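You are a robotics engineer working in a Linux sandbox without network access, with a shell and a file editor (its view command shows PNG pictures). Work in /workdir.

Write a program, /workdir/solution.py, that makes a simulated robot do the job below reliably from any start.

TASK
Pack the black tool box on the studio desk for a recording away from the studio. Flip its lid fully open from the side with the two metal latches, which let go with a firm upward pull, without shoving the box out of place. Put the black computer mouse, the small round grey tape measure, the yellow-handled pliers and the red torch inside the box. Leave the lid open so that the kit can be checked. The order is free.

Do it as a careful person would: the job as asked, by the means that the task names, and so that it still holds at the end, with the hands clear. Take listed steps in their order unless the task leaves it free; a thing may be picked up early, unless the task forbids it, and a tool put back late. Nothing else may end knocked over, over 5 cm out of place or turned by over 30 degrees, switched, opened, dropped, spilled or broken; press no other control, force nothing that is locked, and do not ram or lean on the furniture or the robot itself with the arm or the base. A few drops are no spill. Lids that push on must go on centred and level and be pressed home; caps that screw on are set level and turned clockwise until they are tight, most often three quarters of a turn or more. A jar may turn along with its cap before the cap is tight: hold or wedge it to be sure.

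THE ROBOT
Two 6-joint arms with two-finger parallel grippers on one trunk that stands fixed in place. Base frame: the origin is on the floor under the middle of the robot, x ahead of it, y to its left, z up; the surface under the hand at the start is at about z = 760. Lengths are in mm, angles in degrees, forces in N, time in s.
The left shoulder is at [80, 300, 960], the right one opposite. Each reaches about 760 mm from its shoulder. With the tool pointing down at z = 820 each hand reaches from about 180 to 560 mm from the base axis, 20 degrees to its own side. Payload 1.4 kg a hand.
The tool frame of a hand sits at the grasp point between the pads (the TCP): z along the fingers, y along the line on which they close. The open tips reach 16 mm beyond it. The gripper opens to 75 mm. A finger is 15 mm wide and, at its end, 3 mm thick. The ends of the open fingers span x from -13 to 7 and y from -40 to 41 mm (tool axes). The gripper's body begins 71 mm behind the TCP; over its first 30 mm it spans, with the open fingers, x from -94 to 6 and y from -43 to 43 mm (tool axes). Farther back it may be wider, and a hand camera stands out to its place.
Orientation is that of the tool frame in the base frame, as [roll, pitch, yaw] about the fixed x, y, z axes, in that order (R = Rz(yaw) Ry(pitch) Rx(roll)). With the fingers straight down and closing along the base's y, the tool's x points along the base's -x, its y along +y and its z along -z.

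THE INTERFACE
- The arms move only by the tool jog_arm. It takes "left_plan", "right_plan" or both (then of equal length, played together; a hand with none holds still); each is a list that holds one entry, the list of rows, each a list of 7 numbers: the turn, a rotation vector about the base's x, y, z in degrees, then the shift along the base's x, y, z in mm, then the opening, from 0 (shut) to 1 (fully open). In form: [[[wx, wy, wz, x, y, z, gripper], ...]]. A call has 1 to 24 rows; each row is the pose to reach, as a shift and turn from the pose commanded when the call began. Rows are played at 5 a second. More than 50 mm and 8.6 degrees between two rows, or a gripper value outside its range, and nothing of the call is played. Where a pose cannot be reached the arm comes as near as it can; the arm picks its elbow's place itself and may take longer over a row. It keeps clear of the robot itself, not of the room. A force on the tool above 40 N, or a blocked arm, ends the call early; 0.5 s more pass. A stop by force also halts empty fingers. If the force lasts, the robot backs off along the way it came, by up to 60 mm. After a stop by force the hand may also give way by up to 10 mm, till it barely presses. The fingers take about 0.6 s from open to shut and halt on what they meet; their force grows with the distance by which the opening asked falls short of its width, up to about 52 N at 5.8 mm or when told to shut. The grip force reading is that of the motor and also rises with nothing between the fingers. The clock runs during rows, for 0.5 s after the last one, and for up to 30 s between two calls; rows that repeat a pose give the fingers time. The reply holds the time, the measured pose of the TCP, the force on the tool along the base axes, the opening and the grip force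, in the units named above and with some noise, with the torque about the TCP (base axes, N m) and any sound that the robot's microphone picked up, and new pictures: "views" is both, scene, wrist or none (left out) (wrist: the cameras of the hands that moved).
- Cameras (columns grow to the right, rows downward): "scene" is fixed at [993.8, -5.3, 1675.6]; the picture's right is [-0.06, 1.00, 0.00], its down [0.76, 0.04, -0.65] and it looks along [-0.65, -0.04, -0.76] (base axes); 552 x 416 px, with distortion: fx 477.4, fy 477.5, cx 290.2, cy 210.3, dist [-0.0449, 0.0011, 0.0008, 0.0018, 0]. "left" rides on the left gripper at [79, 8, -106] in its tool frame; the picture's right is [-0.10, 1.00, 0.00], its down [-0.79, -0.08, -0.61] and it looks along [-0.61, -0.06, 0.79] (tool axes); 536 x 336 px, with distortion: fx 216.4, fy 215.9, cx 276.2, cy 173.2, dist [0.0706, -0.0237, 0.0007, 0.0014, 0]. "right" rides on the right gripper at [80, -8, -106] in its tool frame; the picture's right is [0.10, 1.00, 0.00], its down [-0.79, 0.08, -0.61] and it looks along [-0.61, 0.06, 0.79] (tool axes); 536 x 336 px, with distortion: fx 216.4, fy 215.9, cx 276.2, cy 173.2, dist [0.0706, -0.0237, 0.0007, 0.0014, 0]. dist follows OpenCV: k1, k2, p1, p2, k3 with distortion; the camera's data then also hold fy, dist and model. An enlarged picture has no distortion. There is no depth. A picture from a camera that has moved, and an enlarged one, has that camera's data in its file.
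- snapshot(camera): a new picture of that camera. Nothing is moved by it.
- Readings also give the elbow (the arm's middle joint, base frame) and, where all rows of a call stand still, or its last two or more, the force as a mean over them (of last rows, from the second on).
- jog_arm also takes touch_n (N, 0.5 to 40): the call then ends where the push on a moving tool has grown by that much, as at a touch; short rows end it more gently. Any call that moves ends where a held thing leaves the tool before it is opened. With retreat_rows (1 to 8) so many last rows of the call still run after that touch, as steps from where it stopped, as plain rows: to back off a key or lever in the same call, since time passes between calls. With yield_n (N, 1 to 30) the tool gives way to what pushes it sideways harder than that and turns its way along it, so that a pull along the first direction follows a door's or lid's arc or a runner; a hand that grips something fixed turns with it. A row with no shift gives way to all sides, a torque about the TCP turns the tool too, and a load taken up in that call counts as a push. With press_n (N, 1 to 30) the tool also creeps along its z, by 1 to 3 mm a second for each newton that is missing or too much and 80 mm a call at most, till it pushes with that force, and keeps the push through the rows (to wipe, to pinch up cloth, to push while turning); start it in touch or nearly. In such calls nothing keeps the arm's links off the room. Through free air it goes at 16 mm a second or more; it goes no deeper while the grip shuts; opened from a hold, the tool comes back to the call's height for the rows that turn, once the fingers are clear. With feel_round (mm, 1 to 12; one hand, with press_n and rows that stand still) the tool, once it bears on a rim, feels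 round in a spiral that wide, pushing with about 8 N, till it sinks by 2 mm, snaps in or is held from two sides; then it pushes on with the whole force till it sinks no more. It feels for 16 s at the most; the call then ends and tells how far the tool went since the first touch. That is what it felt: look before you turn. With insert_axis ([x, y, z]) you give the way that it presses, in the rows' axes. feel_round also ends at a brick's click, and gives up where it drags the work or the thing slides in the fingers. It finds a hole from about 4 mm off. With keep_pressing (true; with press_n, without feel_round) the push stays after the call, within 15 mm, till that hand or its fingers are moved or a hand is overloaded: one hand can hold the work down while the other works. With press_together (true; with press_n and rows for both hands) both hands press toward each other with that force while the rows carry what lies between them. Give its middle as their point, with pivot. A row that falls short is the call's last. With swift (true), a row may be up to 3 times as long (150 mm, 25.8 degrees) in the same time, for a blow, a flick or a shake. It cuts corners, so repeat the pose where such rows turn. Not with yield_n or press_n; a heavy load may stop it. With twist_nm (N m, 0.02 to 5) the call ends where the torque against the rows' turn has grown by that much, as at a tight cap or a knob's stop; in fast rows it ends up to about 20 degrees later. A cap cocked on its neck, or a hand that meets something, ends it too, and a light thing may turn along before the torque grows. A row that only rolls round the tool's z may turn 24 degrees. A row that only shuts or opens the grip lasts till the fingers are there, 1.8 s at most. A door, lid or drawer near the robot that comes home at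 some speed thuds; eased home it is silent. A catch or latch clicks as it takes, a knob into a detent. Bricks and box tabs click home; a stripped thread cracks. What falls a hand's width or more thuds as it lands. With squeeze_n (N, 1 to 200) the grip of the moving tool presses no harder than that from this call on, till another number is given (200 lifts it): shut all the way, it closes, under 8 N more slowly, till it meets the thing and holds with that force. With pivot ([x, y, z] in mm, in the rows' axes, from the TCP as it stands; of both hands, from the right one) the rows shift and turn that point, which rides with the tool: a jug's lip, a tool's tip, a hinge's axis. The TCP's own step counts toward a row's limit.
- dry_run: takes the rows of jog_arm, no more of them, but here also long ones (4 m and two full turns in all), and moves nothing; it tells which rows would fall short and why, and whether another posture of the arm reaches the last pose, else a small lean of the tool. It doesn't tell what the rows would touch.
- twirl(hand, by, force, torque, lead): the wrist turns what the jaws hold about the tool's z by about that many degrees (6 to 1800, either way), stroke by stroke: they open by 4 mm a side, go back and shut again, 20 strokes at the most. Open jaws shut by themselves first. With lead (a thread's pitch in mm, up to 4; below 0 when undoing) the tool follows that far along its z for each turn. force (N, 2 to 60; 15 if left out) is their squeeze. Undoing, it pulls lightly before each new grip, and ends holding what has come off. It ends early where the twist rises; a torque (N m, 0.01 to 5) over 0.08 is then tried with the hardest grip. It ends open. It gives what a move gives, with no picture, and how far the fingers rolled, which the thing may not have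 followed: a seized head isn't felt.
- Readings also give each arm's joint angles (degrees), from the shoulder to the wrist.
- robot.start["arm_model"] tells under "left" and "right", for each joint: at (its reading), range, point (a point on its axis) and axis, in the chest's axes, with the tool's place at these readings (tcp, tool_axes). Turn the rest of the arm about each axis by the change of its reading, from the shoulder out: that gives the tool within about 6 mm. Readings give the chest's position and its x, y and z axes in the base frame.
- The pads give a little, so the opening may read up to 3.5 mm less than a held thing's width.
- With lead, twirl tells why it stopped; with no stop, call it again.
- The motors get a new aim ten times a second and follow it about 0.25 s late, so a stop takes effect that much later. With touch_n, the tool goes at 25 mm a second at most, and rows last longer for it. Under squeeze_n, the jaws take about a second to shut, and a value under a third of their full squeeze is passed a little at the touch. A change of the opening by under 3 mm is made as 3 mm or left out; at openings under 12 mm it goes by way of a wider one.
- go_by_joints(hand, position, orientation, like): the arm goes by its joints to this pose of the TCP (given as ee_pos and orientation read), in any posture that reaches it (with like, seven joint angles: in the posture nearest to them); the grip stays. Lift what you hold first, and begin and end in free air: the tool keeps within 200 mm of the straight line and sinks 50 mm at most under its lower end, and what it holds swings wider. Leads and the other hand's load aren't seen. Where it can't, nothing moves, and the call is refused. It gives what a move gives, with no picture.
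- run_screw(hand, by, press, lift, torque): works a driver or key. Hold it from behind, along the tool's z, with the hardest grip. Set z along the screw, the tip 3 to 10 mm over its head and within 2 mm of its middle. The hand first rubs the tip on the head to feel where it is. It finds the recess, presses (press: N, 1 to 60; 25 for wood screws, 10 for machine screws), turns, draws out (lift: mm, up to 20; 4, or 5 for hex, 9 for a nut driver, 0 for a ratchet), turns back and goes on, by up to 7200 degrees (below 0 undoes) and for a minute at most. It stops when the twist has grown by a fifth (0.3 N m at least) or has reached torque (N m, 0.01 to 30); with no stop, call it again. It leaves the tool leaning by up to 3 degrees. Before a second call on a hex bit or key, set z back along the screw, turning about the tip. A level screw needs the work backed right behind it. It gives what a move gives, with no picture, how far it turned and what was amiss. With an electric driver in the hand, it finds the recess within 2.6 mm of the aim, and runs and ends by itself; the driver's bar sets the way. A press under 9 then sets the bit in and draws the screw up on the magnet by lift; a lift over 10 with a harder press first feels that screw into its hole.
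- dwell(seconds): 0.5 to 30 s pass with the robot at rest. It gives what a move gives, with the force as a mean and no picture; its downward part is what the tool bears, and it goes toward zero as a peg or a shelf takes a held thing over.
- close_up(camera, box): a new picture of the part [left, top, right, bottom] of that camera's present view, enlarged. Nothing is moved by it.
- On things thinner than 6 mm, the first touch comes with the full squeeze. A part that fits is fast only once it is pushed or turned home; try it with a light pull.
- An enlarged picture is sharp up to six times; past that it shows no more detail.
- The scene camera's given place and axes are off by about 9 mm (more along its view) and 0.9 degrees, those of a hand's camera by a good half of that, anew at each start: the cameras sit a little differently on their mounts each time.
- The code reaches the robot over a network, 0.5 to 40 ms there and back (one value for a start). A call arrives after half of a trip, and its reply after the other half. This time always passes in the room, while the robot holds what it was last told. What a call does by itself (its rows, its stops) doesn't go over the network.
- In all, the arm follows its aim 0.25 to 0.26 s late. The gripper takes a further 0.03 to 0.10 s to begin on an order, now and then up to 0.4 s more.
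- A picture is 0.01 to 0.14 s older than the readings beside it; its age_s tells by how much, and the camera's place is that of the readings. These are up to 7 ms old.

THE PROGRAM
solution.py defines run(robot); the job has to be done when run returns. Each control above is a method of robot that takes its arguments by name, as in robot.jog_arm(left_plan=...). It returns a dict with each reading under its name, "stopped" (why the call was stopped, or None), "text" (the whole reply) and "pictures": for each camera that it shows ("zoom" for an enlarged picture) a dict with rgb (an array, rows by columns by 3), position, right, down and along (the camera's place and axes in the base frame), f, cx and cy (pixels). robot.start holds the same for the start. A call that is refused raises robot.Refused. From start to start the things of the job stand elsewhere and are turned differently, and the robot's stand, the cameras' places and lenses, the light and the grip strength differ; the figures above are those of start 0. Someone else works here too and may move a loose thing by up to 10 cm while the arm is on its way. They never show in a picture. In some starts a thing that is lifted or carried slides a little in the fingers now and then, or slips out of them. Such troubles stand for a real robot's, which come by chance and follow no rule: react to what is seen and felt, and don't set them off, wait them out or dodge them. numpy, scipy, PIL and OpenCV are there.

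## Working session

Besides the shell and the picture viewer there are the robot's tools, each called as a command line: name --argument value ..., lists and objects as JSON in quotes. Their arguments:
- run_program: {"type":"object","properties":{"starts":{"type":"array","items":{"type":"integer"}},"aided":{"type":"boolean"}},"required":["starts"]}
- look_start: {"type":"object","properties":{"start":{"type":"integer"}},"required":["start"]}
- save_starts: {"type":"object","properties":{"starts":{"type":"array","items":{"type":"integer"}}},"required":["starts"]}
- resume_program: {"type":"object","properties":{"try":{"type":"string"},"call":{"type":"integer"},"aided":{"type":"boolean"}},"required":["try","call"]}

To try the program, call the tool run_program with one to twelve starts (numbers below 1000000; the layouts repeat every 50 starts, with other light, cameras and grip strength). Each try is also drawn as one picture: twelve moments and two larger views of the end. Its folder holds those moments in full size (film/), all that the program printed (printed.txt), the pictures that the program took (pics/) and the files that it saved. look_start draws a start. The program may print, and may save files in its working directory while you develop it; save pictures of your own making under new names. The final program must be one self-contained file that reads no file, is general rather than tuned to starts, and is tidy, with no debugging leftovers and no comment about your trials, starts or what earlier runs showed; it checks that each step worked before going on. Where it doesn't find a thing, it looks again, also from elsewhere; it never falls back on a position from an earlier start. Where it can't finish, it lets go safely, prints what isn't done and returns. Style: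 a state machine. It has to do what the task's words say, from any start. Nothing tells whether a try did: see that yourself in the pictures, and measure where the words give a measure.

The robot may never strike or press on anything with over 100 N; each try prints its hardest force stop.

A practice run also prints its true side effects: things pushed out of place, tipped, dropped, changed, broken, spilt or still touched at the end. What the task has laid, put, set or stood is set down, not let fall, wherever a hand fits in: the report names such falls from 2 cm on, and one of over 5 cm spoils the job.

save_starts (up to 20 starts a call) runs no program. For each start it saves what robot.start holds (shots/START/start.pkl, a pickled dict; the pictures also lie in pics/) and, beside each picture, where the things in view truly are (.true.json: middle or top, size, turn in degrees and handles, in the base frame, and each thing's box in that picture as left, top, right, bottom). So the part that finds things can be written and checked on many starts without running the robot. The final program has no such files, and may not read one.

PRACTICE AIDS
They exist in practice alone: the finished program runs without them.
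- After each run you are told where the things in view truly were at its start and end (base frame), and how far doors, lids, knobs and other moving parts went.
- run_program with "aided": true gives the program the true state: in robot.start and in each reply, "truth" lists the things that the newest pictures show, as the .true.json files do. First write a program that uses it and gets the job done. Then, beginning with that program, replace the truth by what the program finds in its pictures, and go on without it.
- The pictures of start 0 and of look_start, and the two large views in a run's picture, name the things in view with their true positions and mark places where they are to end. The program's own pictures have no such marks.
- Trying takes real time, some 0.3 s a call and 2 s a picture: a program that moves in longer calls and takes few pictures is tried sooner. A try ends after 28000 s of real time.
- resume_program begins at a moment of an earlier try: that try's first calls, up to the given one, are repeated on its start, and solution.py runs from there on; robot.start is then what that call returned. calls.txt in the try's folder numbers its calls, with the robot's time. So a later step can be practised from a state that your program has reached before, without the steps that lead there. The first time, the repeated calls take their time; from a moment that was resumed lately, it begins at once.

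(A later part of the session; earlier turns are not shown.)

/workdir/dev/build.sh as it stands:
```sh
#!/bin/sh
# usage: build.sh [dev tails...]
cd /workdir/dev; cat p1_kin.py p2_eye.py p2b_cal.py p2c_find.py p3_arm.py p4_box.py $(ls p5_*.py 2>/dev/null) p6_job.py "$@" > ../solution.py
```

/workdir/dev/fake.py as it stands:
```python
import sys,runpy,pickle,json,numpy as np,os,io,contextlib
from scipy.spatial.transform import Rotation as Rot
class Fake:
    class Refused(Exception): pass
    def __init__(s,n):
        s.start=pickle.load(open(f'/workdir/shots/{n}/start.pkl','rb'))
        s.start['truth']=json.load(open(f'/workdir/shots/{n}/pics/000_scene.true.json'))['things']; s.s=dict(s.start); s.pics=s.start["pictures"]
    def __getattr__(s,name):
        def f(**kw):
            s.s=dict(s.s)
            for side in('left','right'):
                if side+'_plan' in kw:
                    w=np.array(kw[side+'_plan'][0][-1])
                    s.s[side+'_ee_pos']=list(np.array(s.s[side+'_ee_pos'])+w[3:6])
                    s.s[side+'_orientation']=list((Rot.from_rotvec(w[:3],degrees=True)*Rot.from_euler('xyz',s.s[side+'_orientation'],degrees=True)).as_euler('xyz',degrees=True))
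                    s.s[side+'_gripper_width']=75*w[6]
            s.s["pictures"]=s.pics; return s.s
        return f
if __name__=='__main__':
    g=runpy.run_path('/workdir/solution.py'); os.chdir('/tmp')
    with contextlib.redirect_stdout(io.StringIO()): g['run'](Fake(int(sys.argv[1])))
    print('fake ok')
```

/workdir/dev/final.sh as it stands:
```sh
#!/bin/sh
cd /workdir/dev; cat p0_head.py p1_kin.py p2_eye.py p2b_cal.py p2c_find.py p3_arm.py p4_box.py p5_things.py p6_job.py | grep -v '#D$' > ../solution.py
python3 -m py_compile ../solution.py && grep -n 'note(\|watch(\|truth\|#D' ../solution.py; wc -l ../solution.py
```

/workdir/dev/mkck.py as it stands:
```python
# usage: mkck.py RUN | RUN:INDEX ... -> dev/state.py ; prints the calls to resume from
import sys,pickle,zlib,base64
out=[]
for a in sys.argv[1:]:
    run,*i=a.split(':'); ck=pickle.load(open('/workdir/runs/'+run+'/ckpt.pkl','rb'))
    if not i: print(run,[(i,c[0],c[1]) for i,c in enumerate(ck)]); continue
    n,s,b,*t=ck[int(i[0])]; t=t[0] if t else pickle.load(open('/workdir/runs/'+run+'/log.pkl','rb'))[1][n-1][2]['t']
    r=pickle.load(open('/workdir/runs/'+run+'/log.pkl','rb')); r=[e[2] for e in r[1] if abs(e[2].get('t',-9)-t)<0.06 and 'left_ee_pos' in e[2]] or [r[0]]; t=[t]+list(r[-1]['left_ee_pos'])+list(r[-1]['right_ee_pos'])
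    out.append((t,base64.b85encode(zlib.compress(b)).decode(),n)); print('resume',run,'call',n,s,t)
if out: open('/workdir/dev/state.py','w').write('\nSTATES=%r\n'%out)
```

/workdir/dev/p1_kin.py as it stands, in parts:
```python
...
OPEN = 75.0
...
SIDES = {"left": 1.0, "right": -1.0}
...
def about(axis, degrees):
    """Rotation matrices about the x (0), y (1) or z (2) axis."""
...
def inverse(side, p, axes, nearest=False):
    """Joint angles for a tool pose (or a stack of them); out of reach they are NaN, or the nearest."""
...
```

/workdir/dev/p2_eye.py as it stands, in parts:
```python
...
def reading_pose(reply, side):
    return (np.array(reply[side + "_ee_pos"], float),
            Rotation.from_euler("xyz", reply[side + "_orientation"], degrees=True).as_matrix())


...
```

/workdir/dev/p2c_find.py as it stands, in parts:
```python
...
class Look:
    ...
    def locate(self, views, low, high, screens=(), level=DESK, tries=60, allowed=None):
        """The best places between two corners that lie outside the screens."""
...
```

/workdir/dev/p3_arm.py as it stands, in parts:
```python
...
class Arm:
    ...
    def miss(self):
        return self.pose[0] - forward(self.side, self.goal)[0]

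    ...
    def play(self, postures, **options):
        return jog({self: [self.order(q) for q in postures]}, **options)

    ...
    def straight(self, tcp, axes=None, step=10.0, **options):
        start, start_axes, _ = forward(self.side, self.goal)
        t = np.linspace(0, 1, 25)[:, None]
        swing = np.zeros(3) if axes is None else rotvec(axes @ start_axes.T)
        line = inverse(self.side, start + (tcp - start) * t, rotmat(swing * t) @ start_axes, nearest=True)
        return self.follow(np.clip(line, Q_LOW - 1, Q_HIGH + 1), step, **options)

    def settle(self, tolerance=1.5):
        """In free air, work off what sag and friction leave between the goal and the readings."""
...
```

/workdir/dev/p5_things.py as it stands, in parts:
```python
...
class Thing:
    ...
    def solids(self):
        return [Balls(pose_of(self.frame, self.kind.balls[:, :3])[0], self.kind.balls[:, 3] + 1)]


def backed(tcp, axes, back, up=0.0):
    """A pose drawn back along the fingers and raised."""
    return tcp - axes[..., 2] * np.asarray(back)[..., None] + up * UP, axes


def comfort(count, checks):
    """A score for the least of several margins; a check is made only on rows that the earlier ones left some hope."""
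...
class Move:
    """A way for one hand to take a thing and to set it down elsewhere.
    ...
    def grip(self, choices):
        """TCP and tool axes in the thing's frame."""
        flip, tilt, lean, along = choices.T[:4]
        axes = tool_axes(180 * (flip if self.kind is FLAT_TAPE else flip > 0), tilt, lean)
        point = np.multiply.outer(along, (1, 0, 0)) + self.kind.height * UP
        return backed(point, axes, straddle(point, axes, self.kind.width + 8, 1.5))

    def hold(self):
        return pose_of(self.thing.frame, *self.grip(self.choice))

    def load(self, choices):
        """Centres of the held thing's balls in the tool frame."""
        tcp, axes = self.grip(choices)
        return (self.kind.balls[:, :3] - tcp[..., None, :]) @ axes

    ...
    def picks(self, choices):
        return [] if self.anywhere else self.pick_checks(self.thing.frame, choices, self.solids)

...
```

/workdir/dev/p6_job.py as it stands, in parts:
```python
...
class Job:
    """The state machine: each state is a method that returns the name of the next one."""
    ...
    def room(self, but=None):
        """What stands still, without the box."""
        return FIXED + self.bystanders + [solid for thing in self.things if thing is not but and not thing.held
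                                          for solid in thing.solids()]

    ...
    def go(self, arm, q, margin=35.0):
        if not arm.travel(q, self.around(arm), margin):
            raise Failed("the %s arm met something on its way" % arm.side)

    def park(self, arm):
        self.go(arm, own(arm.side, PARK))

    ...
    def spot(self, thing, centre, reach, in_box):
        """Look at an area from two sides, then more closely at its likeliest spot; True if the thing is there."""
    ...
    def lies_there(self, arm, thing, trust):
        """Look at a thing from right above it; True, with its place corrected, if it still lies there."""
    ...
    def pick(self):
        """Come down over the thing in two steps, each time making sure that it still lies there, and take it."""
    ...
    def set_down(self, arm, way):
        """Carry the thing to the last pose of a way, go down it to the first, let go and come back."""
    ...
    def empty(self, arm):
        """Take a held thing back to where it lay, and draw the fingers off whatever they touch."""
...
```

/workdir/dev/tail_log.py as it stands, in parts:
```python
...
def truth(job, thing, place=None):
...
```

resume_program --try "052_start7" --call 572 --aided true

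```text
start 7: the program ran to its end; ended at 1392 s after 88 calls; force stops 0; side effects: computer mouse was let fall 2 cm into its place; tape measure was let fall 2 cm into its place; picture: runs/053_start7/film.png
truly, at the start (base frame, mm): tool box lid middle [575.0, -3.0, 927.0], turned to -0.0 degrees (shut 0.0, open 105.0); computer mouse middle [576.0, -388.0, 779.0], turned -54.0 degrees; tool box middle [574.0, -3.0, 821.0], turned 89.0 degrees; tape measure middle [341.0, 234.0, 793.0], turned -109.0 degrees; pliers middle [399.0, -444.0, 768.0], turned -61.0 degrees; torch middle [325.0, 7.0, 782.0], turned -124.0 degrees; notepad middle [430.0, 430.0, 764.0], turned -90.0 degrees; water bottle middle [640.0, 390.0, 866.0], turned -90.0 degrees; tumbler middle [540.0, -510.0, 806.0], turned -90.0 degrees; lid middle [640.0, 390.0, 970.0], turned -90.0 degrees; controller record key middle [720.0, -284.0, 794.0], slid to -0.0 (shut 0.0, open 3.0); controller play key middle [720.0, -318.0, 794.0], slid to -0.0 (shut 0.0, open 3.0); controller arm key middle [720.0, -250.0, 794.0], slid to -0.0 (shut 0.0, open 3.0); controller stop key middle [720.0, -352.0, 794.0], slid to -0.0 (shut 0.0, open 3.0); controller undo key middle [720.0, -386.0, 794.0], slid to -0.0 (shut 0.0, open 3.0); controller bounce key middle [720.0, -420.0, 794.0], slid to -0.0 (shut 0.0, open 3.0)
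truly, at the end (base frame, mm): tool box lid middle [396.0, 5.0, 977.0], turned to 105.0 degrees (shut 0.0, open 105.0); computer mouse middle [604.0, 103.0, 783.0], turned -1.0 degrees; tool box middle [571.0, 10.0, 821.0], turned 92.0 degrees; tape measure middle [560.0, -107.0, 797.0], turned -91.0 degrees; pliers middle [544.0, 101.0, 804.0], turned -88.0 degrees; torch middle [524.0, 115.0, 785.0], turned -66.0 degrees; notepad middle [430.0, 430.0, 764.0], turned -90.0 degrees; lid middle [640.0, 390.0, 970.0], turned -90.0 degrees; tumbler middle [540.0, -510.0, 806.0], turned -90.0 degrees; water bottle middle [640.0, 390.0, 866.0], turned -90.0 degrees; mug middle [570.0, -630.0, 807.0], turned -30.0 degrees
truly, parts that move: tool box lid turns from 0 (shut) to 105 (open) degrees: -0 at the start, -0 to 105 on the way, 105 at the end; controller record key slides from 0 (shut) to 3 (open) mm: -0 at the start, -0 to -0 on the way, -0 at the end; controller play key slides from 0 (shut) to 3 (open) mm: -0 at the start, -0 to -0 on the way, -0 at the end; controller arm key slides from 0 (shut) to 3 (open) mm: -0 at the start, -0 to -0 on the way, -0 at the end; controller stop key slides from 0 (shut) to 3 (open) mm: -0 at the start, -0 to -0 on the way, -0 at the end; controller undo key slides from 0 (shut) to 3 (open) mm: -0 at the start, -0 to -0 on the way, -0 at the end; controller bounce key slides from 0 (shut) to 3 (open) mm: -0 at the start, -0 to -0 on the way, -0 at the end; interface mute key slides from 0 (shut) to 3 (open) mm: -0 at the start, -0 to -0 on the way, -0 at the end
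== 572 experiment t 1184
  spot 2 False pliers [-51.2  27.7 362.2] 0.68 true z [-2. 17.] tilt 1 [ 3.2 -5.5  1.3]
TRIAL left [-1. 36.  0. -2. 50.] 8 45 value -41.58176190217796 width 46
  call 578 right SHORT (row 2: the arm would meet the robot's body; short by 10.0 mm and 4.0 degrees)
experiment: the right arm met something on its way
== 578 recover t 1200
  anchor left [-11.1  26.1  46.7] [ 0.3  1.  -0.3]
  anchor right [12.1 -4.8  2.5] [-1.4 -0.6 -3.9]
box fit [-6.1 -3.1 -0.9] 103.31 0.35 0.21
pliers Packing right [  -0.6   23.4   -1.8    1.5   87.3 -103.3  -54.3   26.    84.2   48.4   -9.7] -20.49 fall 34.04
pliers Packing left [ -0.7  26.6  -1.8  -7.9  70.9 109.7  16.1  20.6 -89.   42.1   2.3] -16.58 fall 35.39
  hover [ 3.5 -2.4 -0.1] 0.56 rival [ 3.6 -6.5  0.2] 0.53 true z [-2. 17.] tilt 1 [-0.3 -3.1  1.4]
  hover [0.4 0.2 0.1] 0.52 rival [ 3.7 -7.7 -0.2] 0.5 true z [-2. 17.] tilt 1 [-0.7 -3.3  1.3]
  down [ 1.3 -0.6 -0.8] dz 0.21 64.6
  grip 50.9 [ 1.1  0.9 -0.4]
  over 50.9 true z [142. 206.] tilt 16 
  set 50.9 [-0.1  0.2  2.4] true z [16. 83.] tilt 17 
  left true z [ 5. 82.] tilt 27 [-1.7  4.7  1.6]
  spot 2 True pliers [-20.6  36.7 185.6] 0.49 true z [ 5. 82.] tilt 27 [ 18.9 -32.  176. ]
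  spot 3 True pliers [  4.4  -3.6 359.7] 0.42 true z [ 5. 82.] tilt 27 [-6.1  8.2  1.9]
  spot 4 True pliers [  4.3  -3.5 359.4] 0.43 true z [ 5. 82.] tilt 27 [-6.   8.2  2.2]
  spot 2 True pliers [ 10.4  -2.3 363.5] 0.47 true z [ 5. 82.] tilt 27 [-12.2   6.9  -1.9]
  spot 3 True pliers [ 10.1   5.  363.9] 0.44 true z [ 5. 82.] tilt 27 [-11.8  -0.3  -2.3]
  spot 4 True pliers [ 11.4   0.3 364.8] 0.44 true z [ 5. 82.] tilt 27 [-13.1   4.4  -3.2]
  spot 2 False pliers [  7.9  59.4 364.3] 0.32 true z [ 5. 82.] tilt 27 [ -9.7 -54.8  -2.7]
  spot 3 False pliers [ 11.4 301.6 535.5] 0.33 true z [ 5. 82.] tilt 27 [ -13.2   63.1 -173.9]
  spot 4 False pliers [-269.4  248.6  365.3] 0.31 true z [ 5. 82.] tilt 27 [-92.3 116.1  -3.7]
== 652 finish t 1356
box fit [-0.2  2.9 -0. ] 104.16 0.37 0.2
== 660 done t 1392
The kit is in the box and the lid is open.
```

```bash
cd /workdir/dev; export OMP_NUM_THREADS=1 OPENBLAS_NUM_THREADS=1; python3 mkck.py 050_start4 | cut -c1-300; head -8 ../runs/050_start4/printed.txt; cat > x12.py <<'E'


def prepare(job, sides, tilt, along):
    thing = job.thing = job.things[0]; thing.tries = 0; thing.missed = []
    if not job.spot(thing, thing.place[:2], 120, False): return print('not seen')
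    best = -99
    for side in sides:
        move = Move(thing, side, job.room(thing) + job.box.solids())
        C = np.array([[f, tilt, 0, along, h] for f in (-1, 1) for h in (80, 50)], float); v = comfort(4, move.picks(C)); move.choice = C[v.argmax()]
        if v.max() > best: best, job.move = v.max(), move
    if best < -20: return print('no pose', tilt)
    return job.move
def trial(job, tilt, press, squeeze, along=-2):
    global VERBOSE
    VERBOSE = 0
    try:
        move = prepare(job, SIDES, tilt, along)
        if not move: return
        thing, arm = job.thing, job.arms[move.side]
        thing.kind.press, thing.kind.squeeze = press, squeeze
        state = job.pick()
        print('TRIAL', move.side, move.choice, press, squeeze, 'width', thing.kind.width, state, arm.width, truth(job, thing))
        if state == 'put': job.set_down(arm, [backed(*move.hold(), back) for back in (0, 22, move.choice[4])])
    except Failed as e:
        print('TRIAL', job.move.side, job.move.choice, press, squeeze, 'width', job.thing.kind.width, 'FAIL', e)
        for arm in job.arms.values(): job.empty(arm)
def spread(job):
    move = prepare(job, SIDES, 5, -30); arm = job.arms[move.side]
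    job.park(arm.other); job.go(arm, inverse(arm.side, *backed(*move.hold(), 60))); arm.settle(); job.lies_there(arm, job.thing, 1.0)
    arm.grip(0); arm.straight(*backed(*move.hold(), 30)); arm.settle(); arm.straight(*backed(*move.hold(), 2)); arm.grip(60); arm.grip(60); arm.grip(30); arm.straight(*backed(*move.hold(), 60)); arm.opening = OPEN
def experiment(job):
    for a in ((20, 3, 45), (35, 3, 45), (48, 3, 45), (60, 3, 45), (-30, 3, 45), (-45, 3, 45)): trial(job, *a)
    spread(job)
    for a in ((10, 3, 45), (25, 3, 45), (36, 3, 45), (36, 7, 45), (36, 3, 15), (48, 3, 45), (48, 7, 45), (-30, 3, 45)): trial(job, *a)
    raise SystemExit
Job.experiment = experiment
BEGIN = 'experiment'
E
python3 mkck.py 050_start4:1; echo "VERBOSE=1; DEV_PATIENCE=0" >> state.py; ./build.sh state.py tail_log.py x12.py
```

```text
050_start4 [(0, 0, 'survey'), (1, 48, 'choose'), (2, 48, 'choose'), (3, 48, 'choose'), (4, 48, 'choose'), (5, 48, 'choose'), (6, 48, 'unlatch'), (7, 118, 'choose'), (8, 119, 'open_lid'), (9, 159, 'choose'), (10, 160, 'pick'), (11, 172, 'put'), (12, 187, 'check'), (13, 193, 'choose'), (14, 194, 'pick
== 0 survey t 0
matches 790 box [451.8  34.6 265.2] 0.64
brink 185.47 -4.4
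pliers [ 415.2 -385.7  343.9] 0.77 [5.8 0.7 2.1]
torch [ 259.  -233.4   76.6] 0.74 [1.  5.4 0.4]
mouse [ 435.7 -298.1   -7.3] 0.63 [ 2.3 11.1 -1.7]
tape measure [264.3  61.3 315.4] 0.6 [-3.3  4.7  2.6]
pliers Packing right [ -0.8  19.1   0.5  -1.2  90.  -17.1  -0.3  16.9  59.7  19.    0. ] 23.68 fall 0.17
resume 050_start4 call 48 choose [86.5, 291.0, 432.4, 1085.2, 291.0, -434.0, 1085.8]
```

resume_program --try "050_start4" --call 48 --aided true

```text
start 4: the program ran to its end; ended at 506 s after 315 calls; force stops 0; side effects: none; picture: runs/054_start4/film.png
truly, at the start (base frame, mm): tool box lid middle [445.0, 45.0, 927.0], turned to -0.0 degrees (shut 0.0, open 105.0); computer mouse middle [438.0, -287.0, 779.0], turned -99.0 degrees; tool box middle [446.0, 45.0, 821.0], turned -93.0 degrees; tape measure middle [261.0, 66.0, 793.0], turned -42.0 degrees; pliers middle [421.0, -385.0, 768.0], turned -14.0 degrees; torch middle [260.0, -228.0, 782.0], turned 77.0 degrees; notepad middle [380.0, 430.0, 764.0], turned -90.0 degrees; water bottle middle [590.0, 390.0, 866.0], turned -90.0 degrees; lid middle [590.0, 390.0, 970.0], turned -90.0 degrees; tumbler middle [490.0, -510.0, 806.0], turned -90.0 degrees; controller play key middle [670.0, -318.0, 794.0], slid to -0.0 (shut 0.0, open 3.0); controller record key middle [670.0, -284.0, 794.0], slid to -0.0 (shut 0.0, open 3.0); controller stop key middle [670.0, -352.0, 794.0], slid to -0.0 (shut 0.0, open 3.0); controller arm key middle [670.0, -250.0, 794.0], slid to -0.0 (shut 0.0, open 3.0); controller undo key middle [670.0, -386.0, 794.0], slid to -0.0 (shut 0.0, open 3.0); controller bounce key middle [670.0, -420.0, 794.0], slid to -0.0 (shut 0.0, open 3.0)
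truly, at the end (base frame, mm): tool box lid middle [445.0, 45.0, 927.0], turned to -0.0 degrees (shut 0.0, open 105.0); computer mouse middle [438.0, -287.0, 779.0], turned -99.0 degrees; tool box middle [446.0, 45.0, 821.0], turned -93.0 degrees; tape measure middle [261.0, 66.0, 793.0], turned -42.0 degrees; pliers middle [306.0, -404.0, 768.0], turned -61.0 degrees; torch middle [260.0, -228.0, 782.0], turned 77.0 degrees; tumbler middle [490.0, -510.0, 806.0], turned -90.0 degrees; mug middle [520.0, -630.0, 807.0], turned -30.0 degrees; lid middle [590.0, 390.0, 970.0], turned -90.0 degrees; controller bounce key middle [670.0, -420.0, 794.0], slid to -0.0 (shut 0.0, open 3.0); controller undo key middle [670.0, -386.0, 794.0], slid to -0.0 (shut 0.0, open 3.0); notepad middle [380.0, 430.0, 764.0], turned -90.0 degrees; controller stop key middle [670.0, -352.0, 794.0], slid to -0.0 (shut 0.0, open 3.0); controller play key middle [670.0, -318.0, 794.0], slid to -0.0 (shut 0.0, open 3.0); controller record key middle [670.0, -284.0, 794.0], slid to -0.0 (shut 0.0, open 3.0); controller arm key middle [670.0, -250.0, 794.0], slid to -0.0 (shut 0.0, open 3.0)
truly, parts that move: tool box lid turns from 0 (shut) to 105 (open) degrees: -0 at the start, -0 to -0 on the way, -0 at the end; controller play key slides from 0 (shut) to 3 (open) mm: -0 at the start, -0 to -0 on the way, -0 at the end; controller record key slides from 0 (shut) to 3 (open) mm: -0 at the start, -0 to -0 on the way, -0 at the end; controller stop key slides from 0 (shut) to 3 (open) mm: -0 at the start, -0 to -0 on the way, -0 at the end; controller arm key slides from 0 (shut) to 3 (open) mm: -0 at the start, -0 to -0 on the way, -0 at the end; controller undo key slides from 0 (shut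) to 3 (open) mm: -0 at the start, -0 to -0 on the way, -0 at the end; controller bounce key slides from 0 (shut) to 3 (open) mm: -0 at the start, -0 to -0 on the way, -0 at the end; interface mute key slides from 0 (shut) to 3 (open) mm: -0 at the start, -0 to -0 on the way, -0 at the end
== 48 experiment t 86
TRIAL right [-1. 20.  0. -2. 80.] 3 45 width 46 put 48.5 true z [72. 90.] tilt 1 
  call 96 STOP row 10 (right hand): the held thing left the tool
TRIAL right [-1. 35.  0. -2. 80.] 3 45 width 46 FAIL the pliers has slipped
TRIAL right [-1. 48.  0. -2. 50.] 3 45 width 46 find 75.0 true z [-2. 17.] tilt 1 
no pose 60
TRIAL right [  1. -30.   0.  -2.  50.] 3 45 width 14 put 13.7 true z [39. 60.] tilt 2 
no pose -45
TRIAL right [-1. 10.  0. -2. 80.] 3 45 width 14 put 14.5 true z [66. 95.] tilt 6 
TRIAL right [-1. 25.  0. -2. 80.] 3 45 width 14 put 13.9 true z [67. 86.] tilt 1 
TRIAL right [-1. 36.  0. -2. 80.] 3 45 width 14 put 13.7 true z [51. 76.] tilt 5 
TRIAL right [-1. 36.  0. -2. 80.] 7 45 width 14 put 13.7 true z [59. 77.] tilt 1 
TRIAL right [-1. 36.  0. -2. 80.] 3 15 width 14 put 14.9 true z [39. 80.] tilt 13 
no pose 48
no pose 48
  call 358 STOP row 7 (right hand): the held thing left the tool
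TRIAL right [ -1. -30.   0.  -2.  80.] 3 45 width 14 FAIL the pliers has slipped
```

```bash
cd /workdir/dev; export OMP_NUM_THREADS=1 OPENBLAS_NUM_THREADS=1; cat > t81.py <<'E'
import pickle,sys,numpy as np
from off import *
st,log=pickle.load(open('../runs/%s/log.pkl'%sys.argv[1],'rb')); base=pickle.load(open('../runs/%s/ckpt.pkl'%sys.argv[1],'rb'))[0][0]
J=[(i+base+1,kw,r) for i,(n,kw,r) in enumerate(log) if n=='jog_arm']
for k,(c,kw,r) in enumerate(J):
    s='right' if 'right_plan' in kw else 'left'; P=kw[s+'_plan'][0]
    if len(P)==7 and P[0][-1]==0 and abs(np.array(P)[:,:6]).max()<0.01:
        print()
        for c,kw,r in J[k-2:k+2]:
            T=[t for t in r.get('truth',[]) if t['name']=='pliers']
            if not T: continue
            t=T[0]; p,a=reading_pose(r,s); R=about(2,t['yaw'])
            tips=p+np.array([(x,y*r[s+'_gripper_width']/2,16) for x in (7,-8) for y in (-1,1)])@a.T
            print(c,np.array(kw[s+'_plan'][0][-1][3:6]),'tcp rel',(p-t['centre'])@R,'tipz',tips[:,2]-760,'F',r[s+'_force'],r[s+'_gripper_width'],r[s+'_grasp_force'],t['centre'],t['yaw'],t['tilt'],t['foot_top_z'])
E
python3 t81.py 054_start4
```

```text
63 [  9.5  -3.  -28.5] tcp rel [-3.8  7.7 11.2] tipz [0.  3.5 5.5 9. ] F [-3.1, 1.1, 1.3] 72.0 0.0 [421.0, -385.0, 768.0] -14.0 1 [758.0, 777.0]
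64 [-7.4  1.7 -6. ] tcp rel [-4.   7.9 10.9] tipz [-0.2  3.2  5.2  8.6] F [-1.7, 0.3, 3.5] 72.0 0.2 [421.0, -385.0, 768.0] -14.0 1 [758.0, 777.0]
65 [0. 0. 0.] tcp rel [-3.7  6.6 10.8] tipz [0.3 2.5 5.7 7.9] F [0.5, -0.1, 3.0] 48.5 42.5 [421.0, -384.0, 768.0] -13.0 1 [758.0, 777.0]
66 [-15.2   4.4  90.9] tcp rel [-2.4  7.7 11.8] tipz [74.2 76.6 79.5 81.9] F [0.6, -1.0, -5.2] 48.5 42.1 [393.0, -377.0, 841.0] -14.0 1 [832.0, 850.0]

93 [ 21.7  -3.4 -25.1] tcp rel [-3.4  6.9 12.1] tipz [ 1.4  4.7 10.1 13.5] F [-3.6, 1.8, 0.2] 74.5 0.0 [417.0, -382.0, 768.0] -14.0 1 [758.0, 777.0]
94 [-10.9   2.5  -8.4] tcp rel [-3.8  7.  11.8] tipz [ 1.1  4.4  9.9 13.2] F [-0.6, 0.4, 5.8] 74.5 0.1 [417.0, -382.0, 768.0] -14.0 1 [758.0, 777.0]
95 [0. 0. 0.] tcp rel [-3.4  6.2 11.8] tipz [ 1.7  3.8 10.5 12.6] F [-1.7, 0.7, 5.9] 48.1 45.6 [417.0, -381.0, 768.0] -14.0 1 [758.0, 777.0]
96 [-31.2   7.5  81. ] tcp rel [-5.4  7.5 60.3] tipz [50.9 51.8 60.1 61. ] F [1.0, -1.4, -2.0] 20.8 0.1 [396.0, -377.0, 768.0] -12.0 1 [758.0, 777.0]

135 [  0.7 -17.  -27.4] tcp rel [-8.4 47.7  7. ] tipz [ 4.8  3.5 -2.2 -3.5] F [0.0, 0.5, 3.2] 39.5 0.1 [300.0, -403.0, 768.0] -46.0 1 [758.0, 777.0]
136 [-3.6  3.2 -5.6] tcp rel [-8.8 47.9  5.8] tipz [ 3.5  2.2 -3.4 -4.7] F [-1.2, 0.6, 3.0] 39.5 0.1 [300.0, -403.0, 768.0] -46.0 1 [758.0, 777.0]
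137 [0. 0. 0.] tcp rel [-8.  47.1  5.5] tipz [ 2.7  2.4 -4.2 -4.5] F [0.2, 2.1, 3.6] 13.7 43.3 [297.0, -402.0, 768.0] -47.0 1 [758.0, 777.0]
138 [ 4.3 23.4 56.3] tcp rel [-9.9 47.9  7.3] tipz [45.6 45.2 38.6 38.2] F [0.5, -1.5, -5.2] 13.7 43.2 [295.0, -378.0, 809.0] -48.0 2 [799.0, 820.0]

189 [ -0.5  -5.2 -29.4] tcp rel [ 2.4 47.9 11.2] tipz [1.6 3.1 3.8 5.3] F [-0.2, 1.4, 3.4] 40.1 0.1 [298.0, -402.0, 768.0] -48.0 1 [758.0, 777.0]
190 [-4.   0.7 -3.2] tcp rel [ 1.6 47.  10.1] tipz [0.6 1.9 2.8 4.2] F [-1.3, 1.8, 4.9] 40.1 0.2 [298.0, -402.0, 768.0] -48.0 1 [758.0, 777.0]
191 [0. 0. 0.] tcp rel [-0.4 46.5 10.1] tipz [1.  1.5 3.2 3.6] F [-2.3, 0.6, 4.1] 14.5 42.9 [298.0, -402.0, 768.0] -49.0 1 [758.0, 777.0]
192 [ 8.3 12.2 90.2] tcp rel [ 1.2 51.2 16.9] tipz [79.8 80.4 81.9 82.4] F [0.7, -1.8, -4.0] 14.5 41.6 [295.0, -391.0, 840.0] -46.0 6 [826.0, 855.0]

220 [  1.4 -13.6 -27. ] tcp rel [-1.1 51.1  9.4] tipz [-0.9  0.8  5.1  6.7] F [-1.1, 0.2, 4.2] 40.3 0.4 [297.0, -402.0, 768.0] -46.0 1 [758.0, 777.0]
221 [-5.3  2.1 -3.5] tcp rel [-1.3 51.   9.2] tipz [-1.   0.5  4.9  6.4] F [0.6, 1.3, 5.6] 40.1 0.1 [297.0, -402.0, 768.0] -46.0 1 [758.0, 777.0]
222 [0. 0. 0.] tcp rel [-3.3 50.4  9.3] tipz [-0.4  0.1  5.5  6. ] F [0.4, 0.3, 6.4] 13.9 42.1 [298.0, -403.0, 768.0] -46.0 1 [758.0, 777.0]
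223 [ 6.  30.3 84.2] tcp rel [-3.5 52.8 11.1] tipz [69.4 69.9 75.1 75.7] F [1.9, -1.1, -4.6] 13.9 42.5 [291.0, -370.0, 836.0] -46.0 1 [827.0, 846.0]

251 [  0.7 -17.9 -27.2] tcp rel [-6.1 51.9  8. ] tipz [-2.  -0.4  6.4  8. ] F [0.5, 3.1, 4.5] 40.3 0.1 [298.0, -401.0, 768.0] -47.0 1 [758.0, 777.0]
252 [-5.4  2.6 -4. ] tcp rel [-6.4 52.1  7.9] tipz [-2.1 -0.5  6.3  7.9] F [0.0, 2.3, 6.7] 40.3 0.0 [298.0, -401.0, 768.0] -47.0 1 [758.0, 777.0]
253 [0. 0. 0.] tcp rel [-7.4 50.9  7.8] tipz [-1.6 -1.2  6.7  7.2] F [0.2, 2.0, 6.0] 13.7 43.9 [298.0, -401.0, 768.0] -47.0 1 [758.0, 777.0]
254 [ 2.6 43.2 76.6] tcp rel [-8.1 52.9 12.3] tipz [58.8 59.3 67.  67.5] F [0.7, -1.0, -4.2] 13.7 42.8 [288.0, -355.0, 824.0] -47.0 5 [811.0, 836.0]

283 [ -1.4 -16.7 -29.3] tcp rel [-13.3  42.9   8.1] tipz [-1.9 -0.2  6.5  8.3] F [0.8, 1.1, 3.3] 39.5 0.2 [297.0, -398.0, 768.0] -55.0 1 [758.0, 777.0]
284 [-12.5   6.1  -8.7] tcp rel [-13.9  42.9   7.7] tipz [-2.3 -0.7  6.1  7.7] F [1.6, 2.0, 9.1] 39.5 0.0 [297.0, -398.0, 768.0] -55.0 1 [758.0, 777.0]
285 [0. 0. 0.] tcp rel [-15.8  41.5   7.3] tipz [-2.1 -1.7  6.2  6.7] F [-1.8, 1.9, 11.3] 13.7 43.0 [297.0, -398.0, 768.0] -56.0 1 [758.0, 777.0]
286 [ 9.8 39.7 80.7] tcp rel [-17.1  42.6   8.9] tipz [59.4 60.  67.6 68.2] F [0.7, -1.0, -4.7] 13.7 43.0 [287.0, -352.0, 828.0] -58.0 1 [819.0, 837.0]

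314 [  0.9 -20.3 -26.9] tcp rel [-7.3 38.2  8.5] tipz [-1.6  0.3  6.9  8.8] F [0.0, 0.7, 2.6] 39.7 0.2 [299.0, -396.0, 768.0] -58.0 1 [758.0, 777.0]
315 [-5.5  2.7 -4. ] tcp rel [-7.5 38.   8.2] tipz [-1.9 -0.   6.6  8.4] F [-0.7, 0.9, 5.2] 39.7 0.1 [299.0, -396.0, 768.0] -58.0 1 [758.0, 777.0]
316 [0. 0. 0.] tcp rel [-8.8 35.9  7.8] tipz [-1.6 -1.1  6.8  7.4] F [-2.2, 0.0, 6.3] 15.5 15.6 [299.0, -396.0, 768.0] -58.0 1 [758.0, 777.0]
317 [ 2.7 43.  76.1] tcp rel [-2.5 50.5 20.1] tipz [61.6 62.2 69.8 70.5] F [1.5, -1.0, -6.4] 14.9 12.2 [285.0, -360.0, 819.0] -43.0 13 [799.0, 840.0]

355 [ -3.4  15.6 -25.6] tcp rel [-0.4 33.6 12.7] tipz [ 9.9 11.1  2.3  3.4] F [-1.0, -0.5, 1.8] 41.8 0.0 [300.0, -392.0, 768.0] -61.0 1 [758.0, 777.0]
356 [ 0.8 -3.8 -6.9] tcp rel [-0.2 33.6 12.2] tipz [ 9.5 10.5  1.9  2.9] F [-2.5, -0.8, 5.0] 41.8 0.1 [300.0, -392.0, 768.0] -61.0 1 [758.0, 777.0]
357 [0. 0. 0.] tcp rel [-0.3 32.1 12.3] tipz [10.  10.3  2.3  2.6] F [0.7, -1.7, 4.9] 16.4 41.7 [302.0, -392.0, 768.0] -60.0 1 [758.0, 777.0]
358 [  9.1 -38.4  86.3] tcp rel [ 5.4 28.7 51.9] tipz [50.  50.  42.1 42.1] F [-1.8, 2.6, -0.9] 0.0 43.8 [306.0, -404.0, 768.0] -61.0 1 [758.0, 777.0]
```

```bash
cd /workdir/dev; export OMP_NUM_THREADS=1 OPENBLAS_NUM_THREADS=1; cat > x13.py <<'E'


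def state_of(job, arm):
    t = job.robot.T['pliers']; return '%4.1f/%4.1f z%3d t%2d' % (arm.width, arm.reply['right_grasp_force'], t['foot_top_z'][0] - 760, t['tilt'])
def trial(job, tilt, lean, squeeze, press=3, high=0, along=-2, first=False):
    thing = job.thing = job.things[0]; arm = job.arms['right']; thing.tries = 9
    move = job.move = Move(thing, 'right', []); move.choice = np.array([-1, tilt, lean, along, 60.])
    arm.opening, arm.weight = OPEN, 0.0
    if first: job.go(arm, inverse(arm.side, *backed(*move.hold(), 60)))
    arm.straight(*backed(*move.hold(), 45), step=25); arm.settle()
    look, views = thing.kind.look, [arm.look()]
    place, score = look.locate(views, thing.place[:2] - 40, thing.place[:2] + 40, tries=8)[0]
    if score < 0.45: print('lost', score); raise SystemExit
    thing.place = place
    arm.straight(*backed(*move.hold(), 20), step=15); arm.settle()
    arm.straight(*backed(*move.hold(), 0, high), step=8); z0 = arm.miss[2]
    arm.weight = -press; arm.play([arm.goal] * 2); z1 = arm.miss[2]
    arm.opening, arm.squeeze = 0.0, squeeze; arm.play([arm.goal] * 7); out = [state_of(job, arm)]; z2 = arm.miss[2]
    arm.weight = 2.0; arm.straight(*backed(*move.hold(), 0, high + 14), step=7); out.append(state_of(job, arm))
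    for s in (2, 3):
        if arm.width > 30: arm.reply = job.robot.dwell(seconds=s); out.append(state_of(job, arm))
    print('T', tilt, lean, 'sq', squeeze, 'pr', press, high, along, 'dz %.1f %.1f %.1f' % (z0, z1, z2), ' | '.join(out))
    if arm.width > 30: arm.straight(*backed(*move.hold(), 0, high - 1), step=7)
    arm.weight = 0.0; arm.grip(OPEN); arm.straight(*backed(*move.hold(), 45), step=25)
def experiment(job):
    trial(job, 35, 0, 45, first=True)
    for a in ((35, 0, 20), (35, 3, 45), (35, -3, 45), (46, 0, 45), (46, 0, 20), (35, 0, 45, 3, 0, -25), (10, 4, 45), (10, -4, 45), (10, 0, 45, 0, 3), (10, 0, 20, 0, 3), (10, 0, 45, 0, 6)): trial(job, *a)
    raise SystemExit
Job.experiment = experiment
BEGIN = 'experiment'
E
./build.sh state.py tail_log.py x13.py
```

```text
(no output)
```

resume_program --try "050_start4" --call 48 --aided true

```text
start 4: the program ran to its end; ended at 92 s after 4 calls; force stops 0; side effects: none; picture: runs/055_start4/film.png
truly, at the start (base frame, mm): tool box lid middle [445.0, 45.0, 927.0], turned to -0.0 degrees (shut 0.0, open 105.0); computer mouse middle [438.0, -287.0, 779.0], turned -99.0 degrees; tool box middle [446.0, 45.0, 821.0], turned -93.0 degrees; tape measure middle [261.0, 66.0, 793.0], turned -42.0 degrees; pliers middle [421.0, -385.0, 768.0], turned -14.0 degrees; torch middle [260.0, -228.0, 782.0], turned 77.0 degrees; notepad middle [380.0, 430.0, 764.0], turned -90.0 degrees; water bottle middle [590.0, 390.0, 866.0], turned -90.0 degrees; lid middle [590.0, 390.0, 970.0], turned -90.0 degrees; tumbler middle [490.0, -510.0, 806.0], turned -90.0 degrees; controller play key middle [670.0, -318.0, 794.0], slid to -0.0 (shut 0.0, open 3.0); controller record key middle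 [670.0, -284.0, 794.0], slid to -0.0 (shut 0.0, open 3.0); controller stop key middle [670.0, -352.0, 794.0], slid to -0.0 (shut 0.0, open 3.0); controller arm key middle [670.0, -250.0, 794.0], slid to -0.0 (shut 0.0, open 3.0); controller undo key middle [670.0, -386.0, 794.0], slid to -0.0 (shut 0.0, open 3.0); controller bounce key middle [670.0, -420.0, 794.0], slid to -0.0 (shut 0.0, open 3.0)
truly, at the end (base frame, mm): tool box lid middle [445.0, 45.0, 927.0], turned to -0.0 degrees (shut 0.0, open 105.0); computer mouse middle [438.0, -287.0, 779.0], turned -99.0 degrees; tool box middle [446.0, 45.0, 821.0], turned -93.0 degrees; tape measure middle [261.0, 66.0, 793.0], turned -42.0 degrees; pliers middle [421.0, -385.0, 768.0], turned -14.0 degrees; torch middle [260.0, -228.0, 782.0], turned 77.0 degrees; tumbler middle [490.0, -510.0, 806.0], turned -90.0 degrees; controller stop key middle [670.0, -352.0, 794.0], slid to -0.0 (shut 0.0, open 3.0); controller undo key middle [670.0, -386.0, 794.0], slid to -0.0 (shut 0.0, open 3.0); mug middle [520.0, -630.0, 807.0], turned -30.0 degrees; controller play key middle [670.0, -318.0, 794.0], slid to -0.0 (shut 0.0, open 3.0); controller bounce key middle [670.0, -420.0, 794.0], slid to -0.0 (shut 0.0, open 3.0); controller record key middle [670.0, -284.0, 794.0], slid to -0.0 (shut 0.0, open 3.0); controller arm key middle [670.0, -250.0, 794.0], slid to -0.0 (shut 0.0, open 3.0); transport controller middle [710.0, -370.0, 775.0], turned -90.0 degrees; lid middle [590.0, 390.0, 970.0], turned -90.0 degrees
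truly, parts that move: tool box lid turns from 0 (shut) to 105 (open) degrees: -0 at the start, -0 to -0 on the way, -0 at the end; controller play key slides from 0 (shut) to 3 (open) mm: -0 at the start, -0 to -0 on the way, -0 at the end; controller record key slides from 0 (shut) to 3 (open) mm: -0 at the start, -0 to -0 on the way, -0 at the end; controller stop key slides from 0 (shut) to 3 (open) mm: -0 at the start, -0 to -0 on the way, -0 at the end; controller arm key slides from 0 (shut) to 3 (open) mm: -0 at the start, -0 to -0 on the way, -0 at the end; controller undo key slides from 0 (shut) to 3 (open) mm: -0 at the start, -0 to -0 on the way, -0 at the end; controller bounce key slides from 0 (shut) to 3 (open) mm: -0 at the start, -0 to -0 on the way, -0 at the end
== 48 experiment t 86
lost 0.42798155546188354
```

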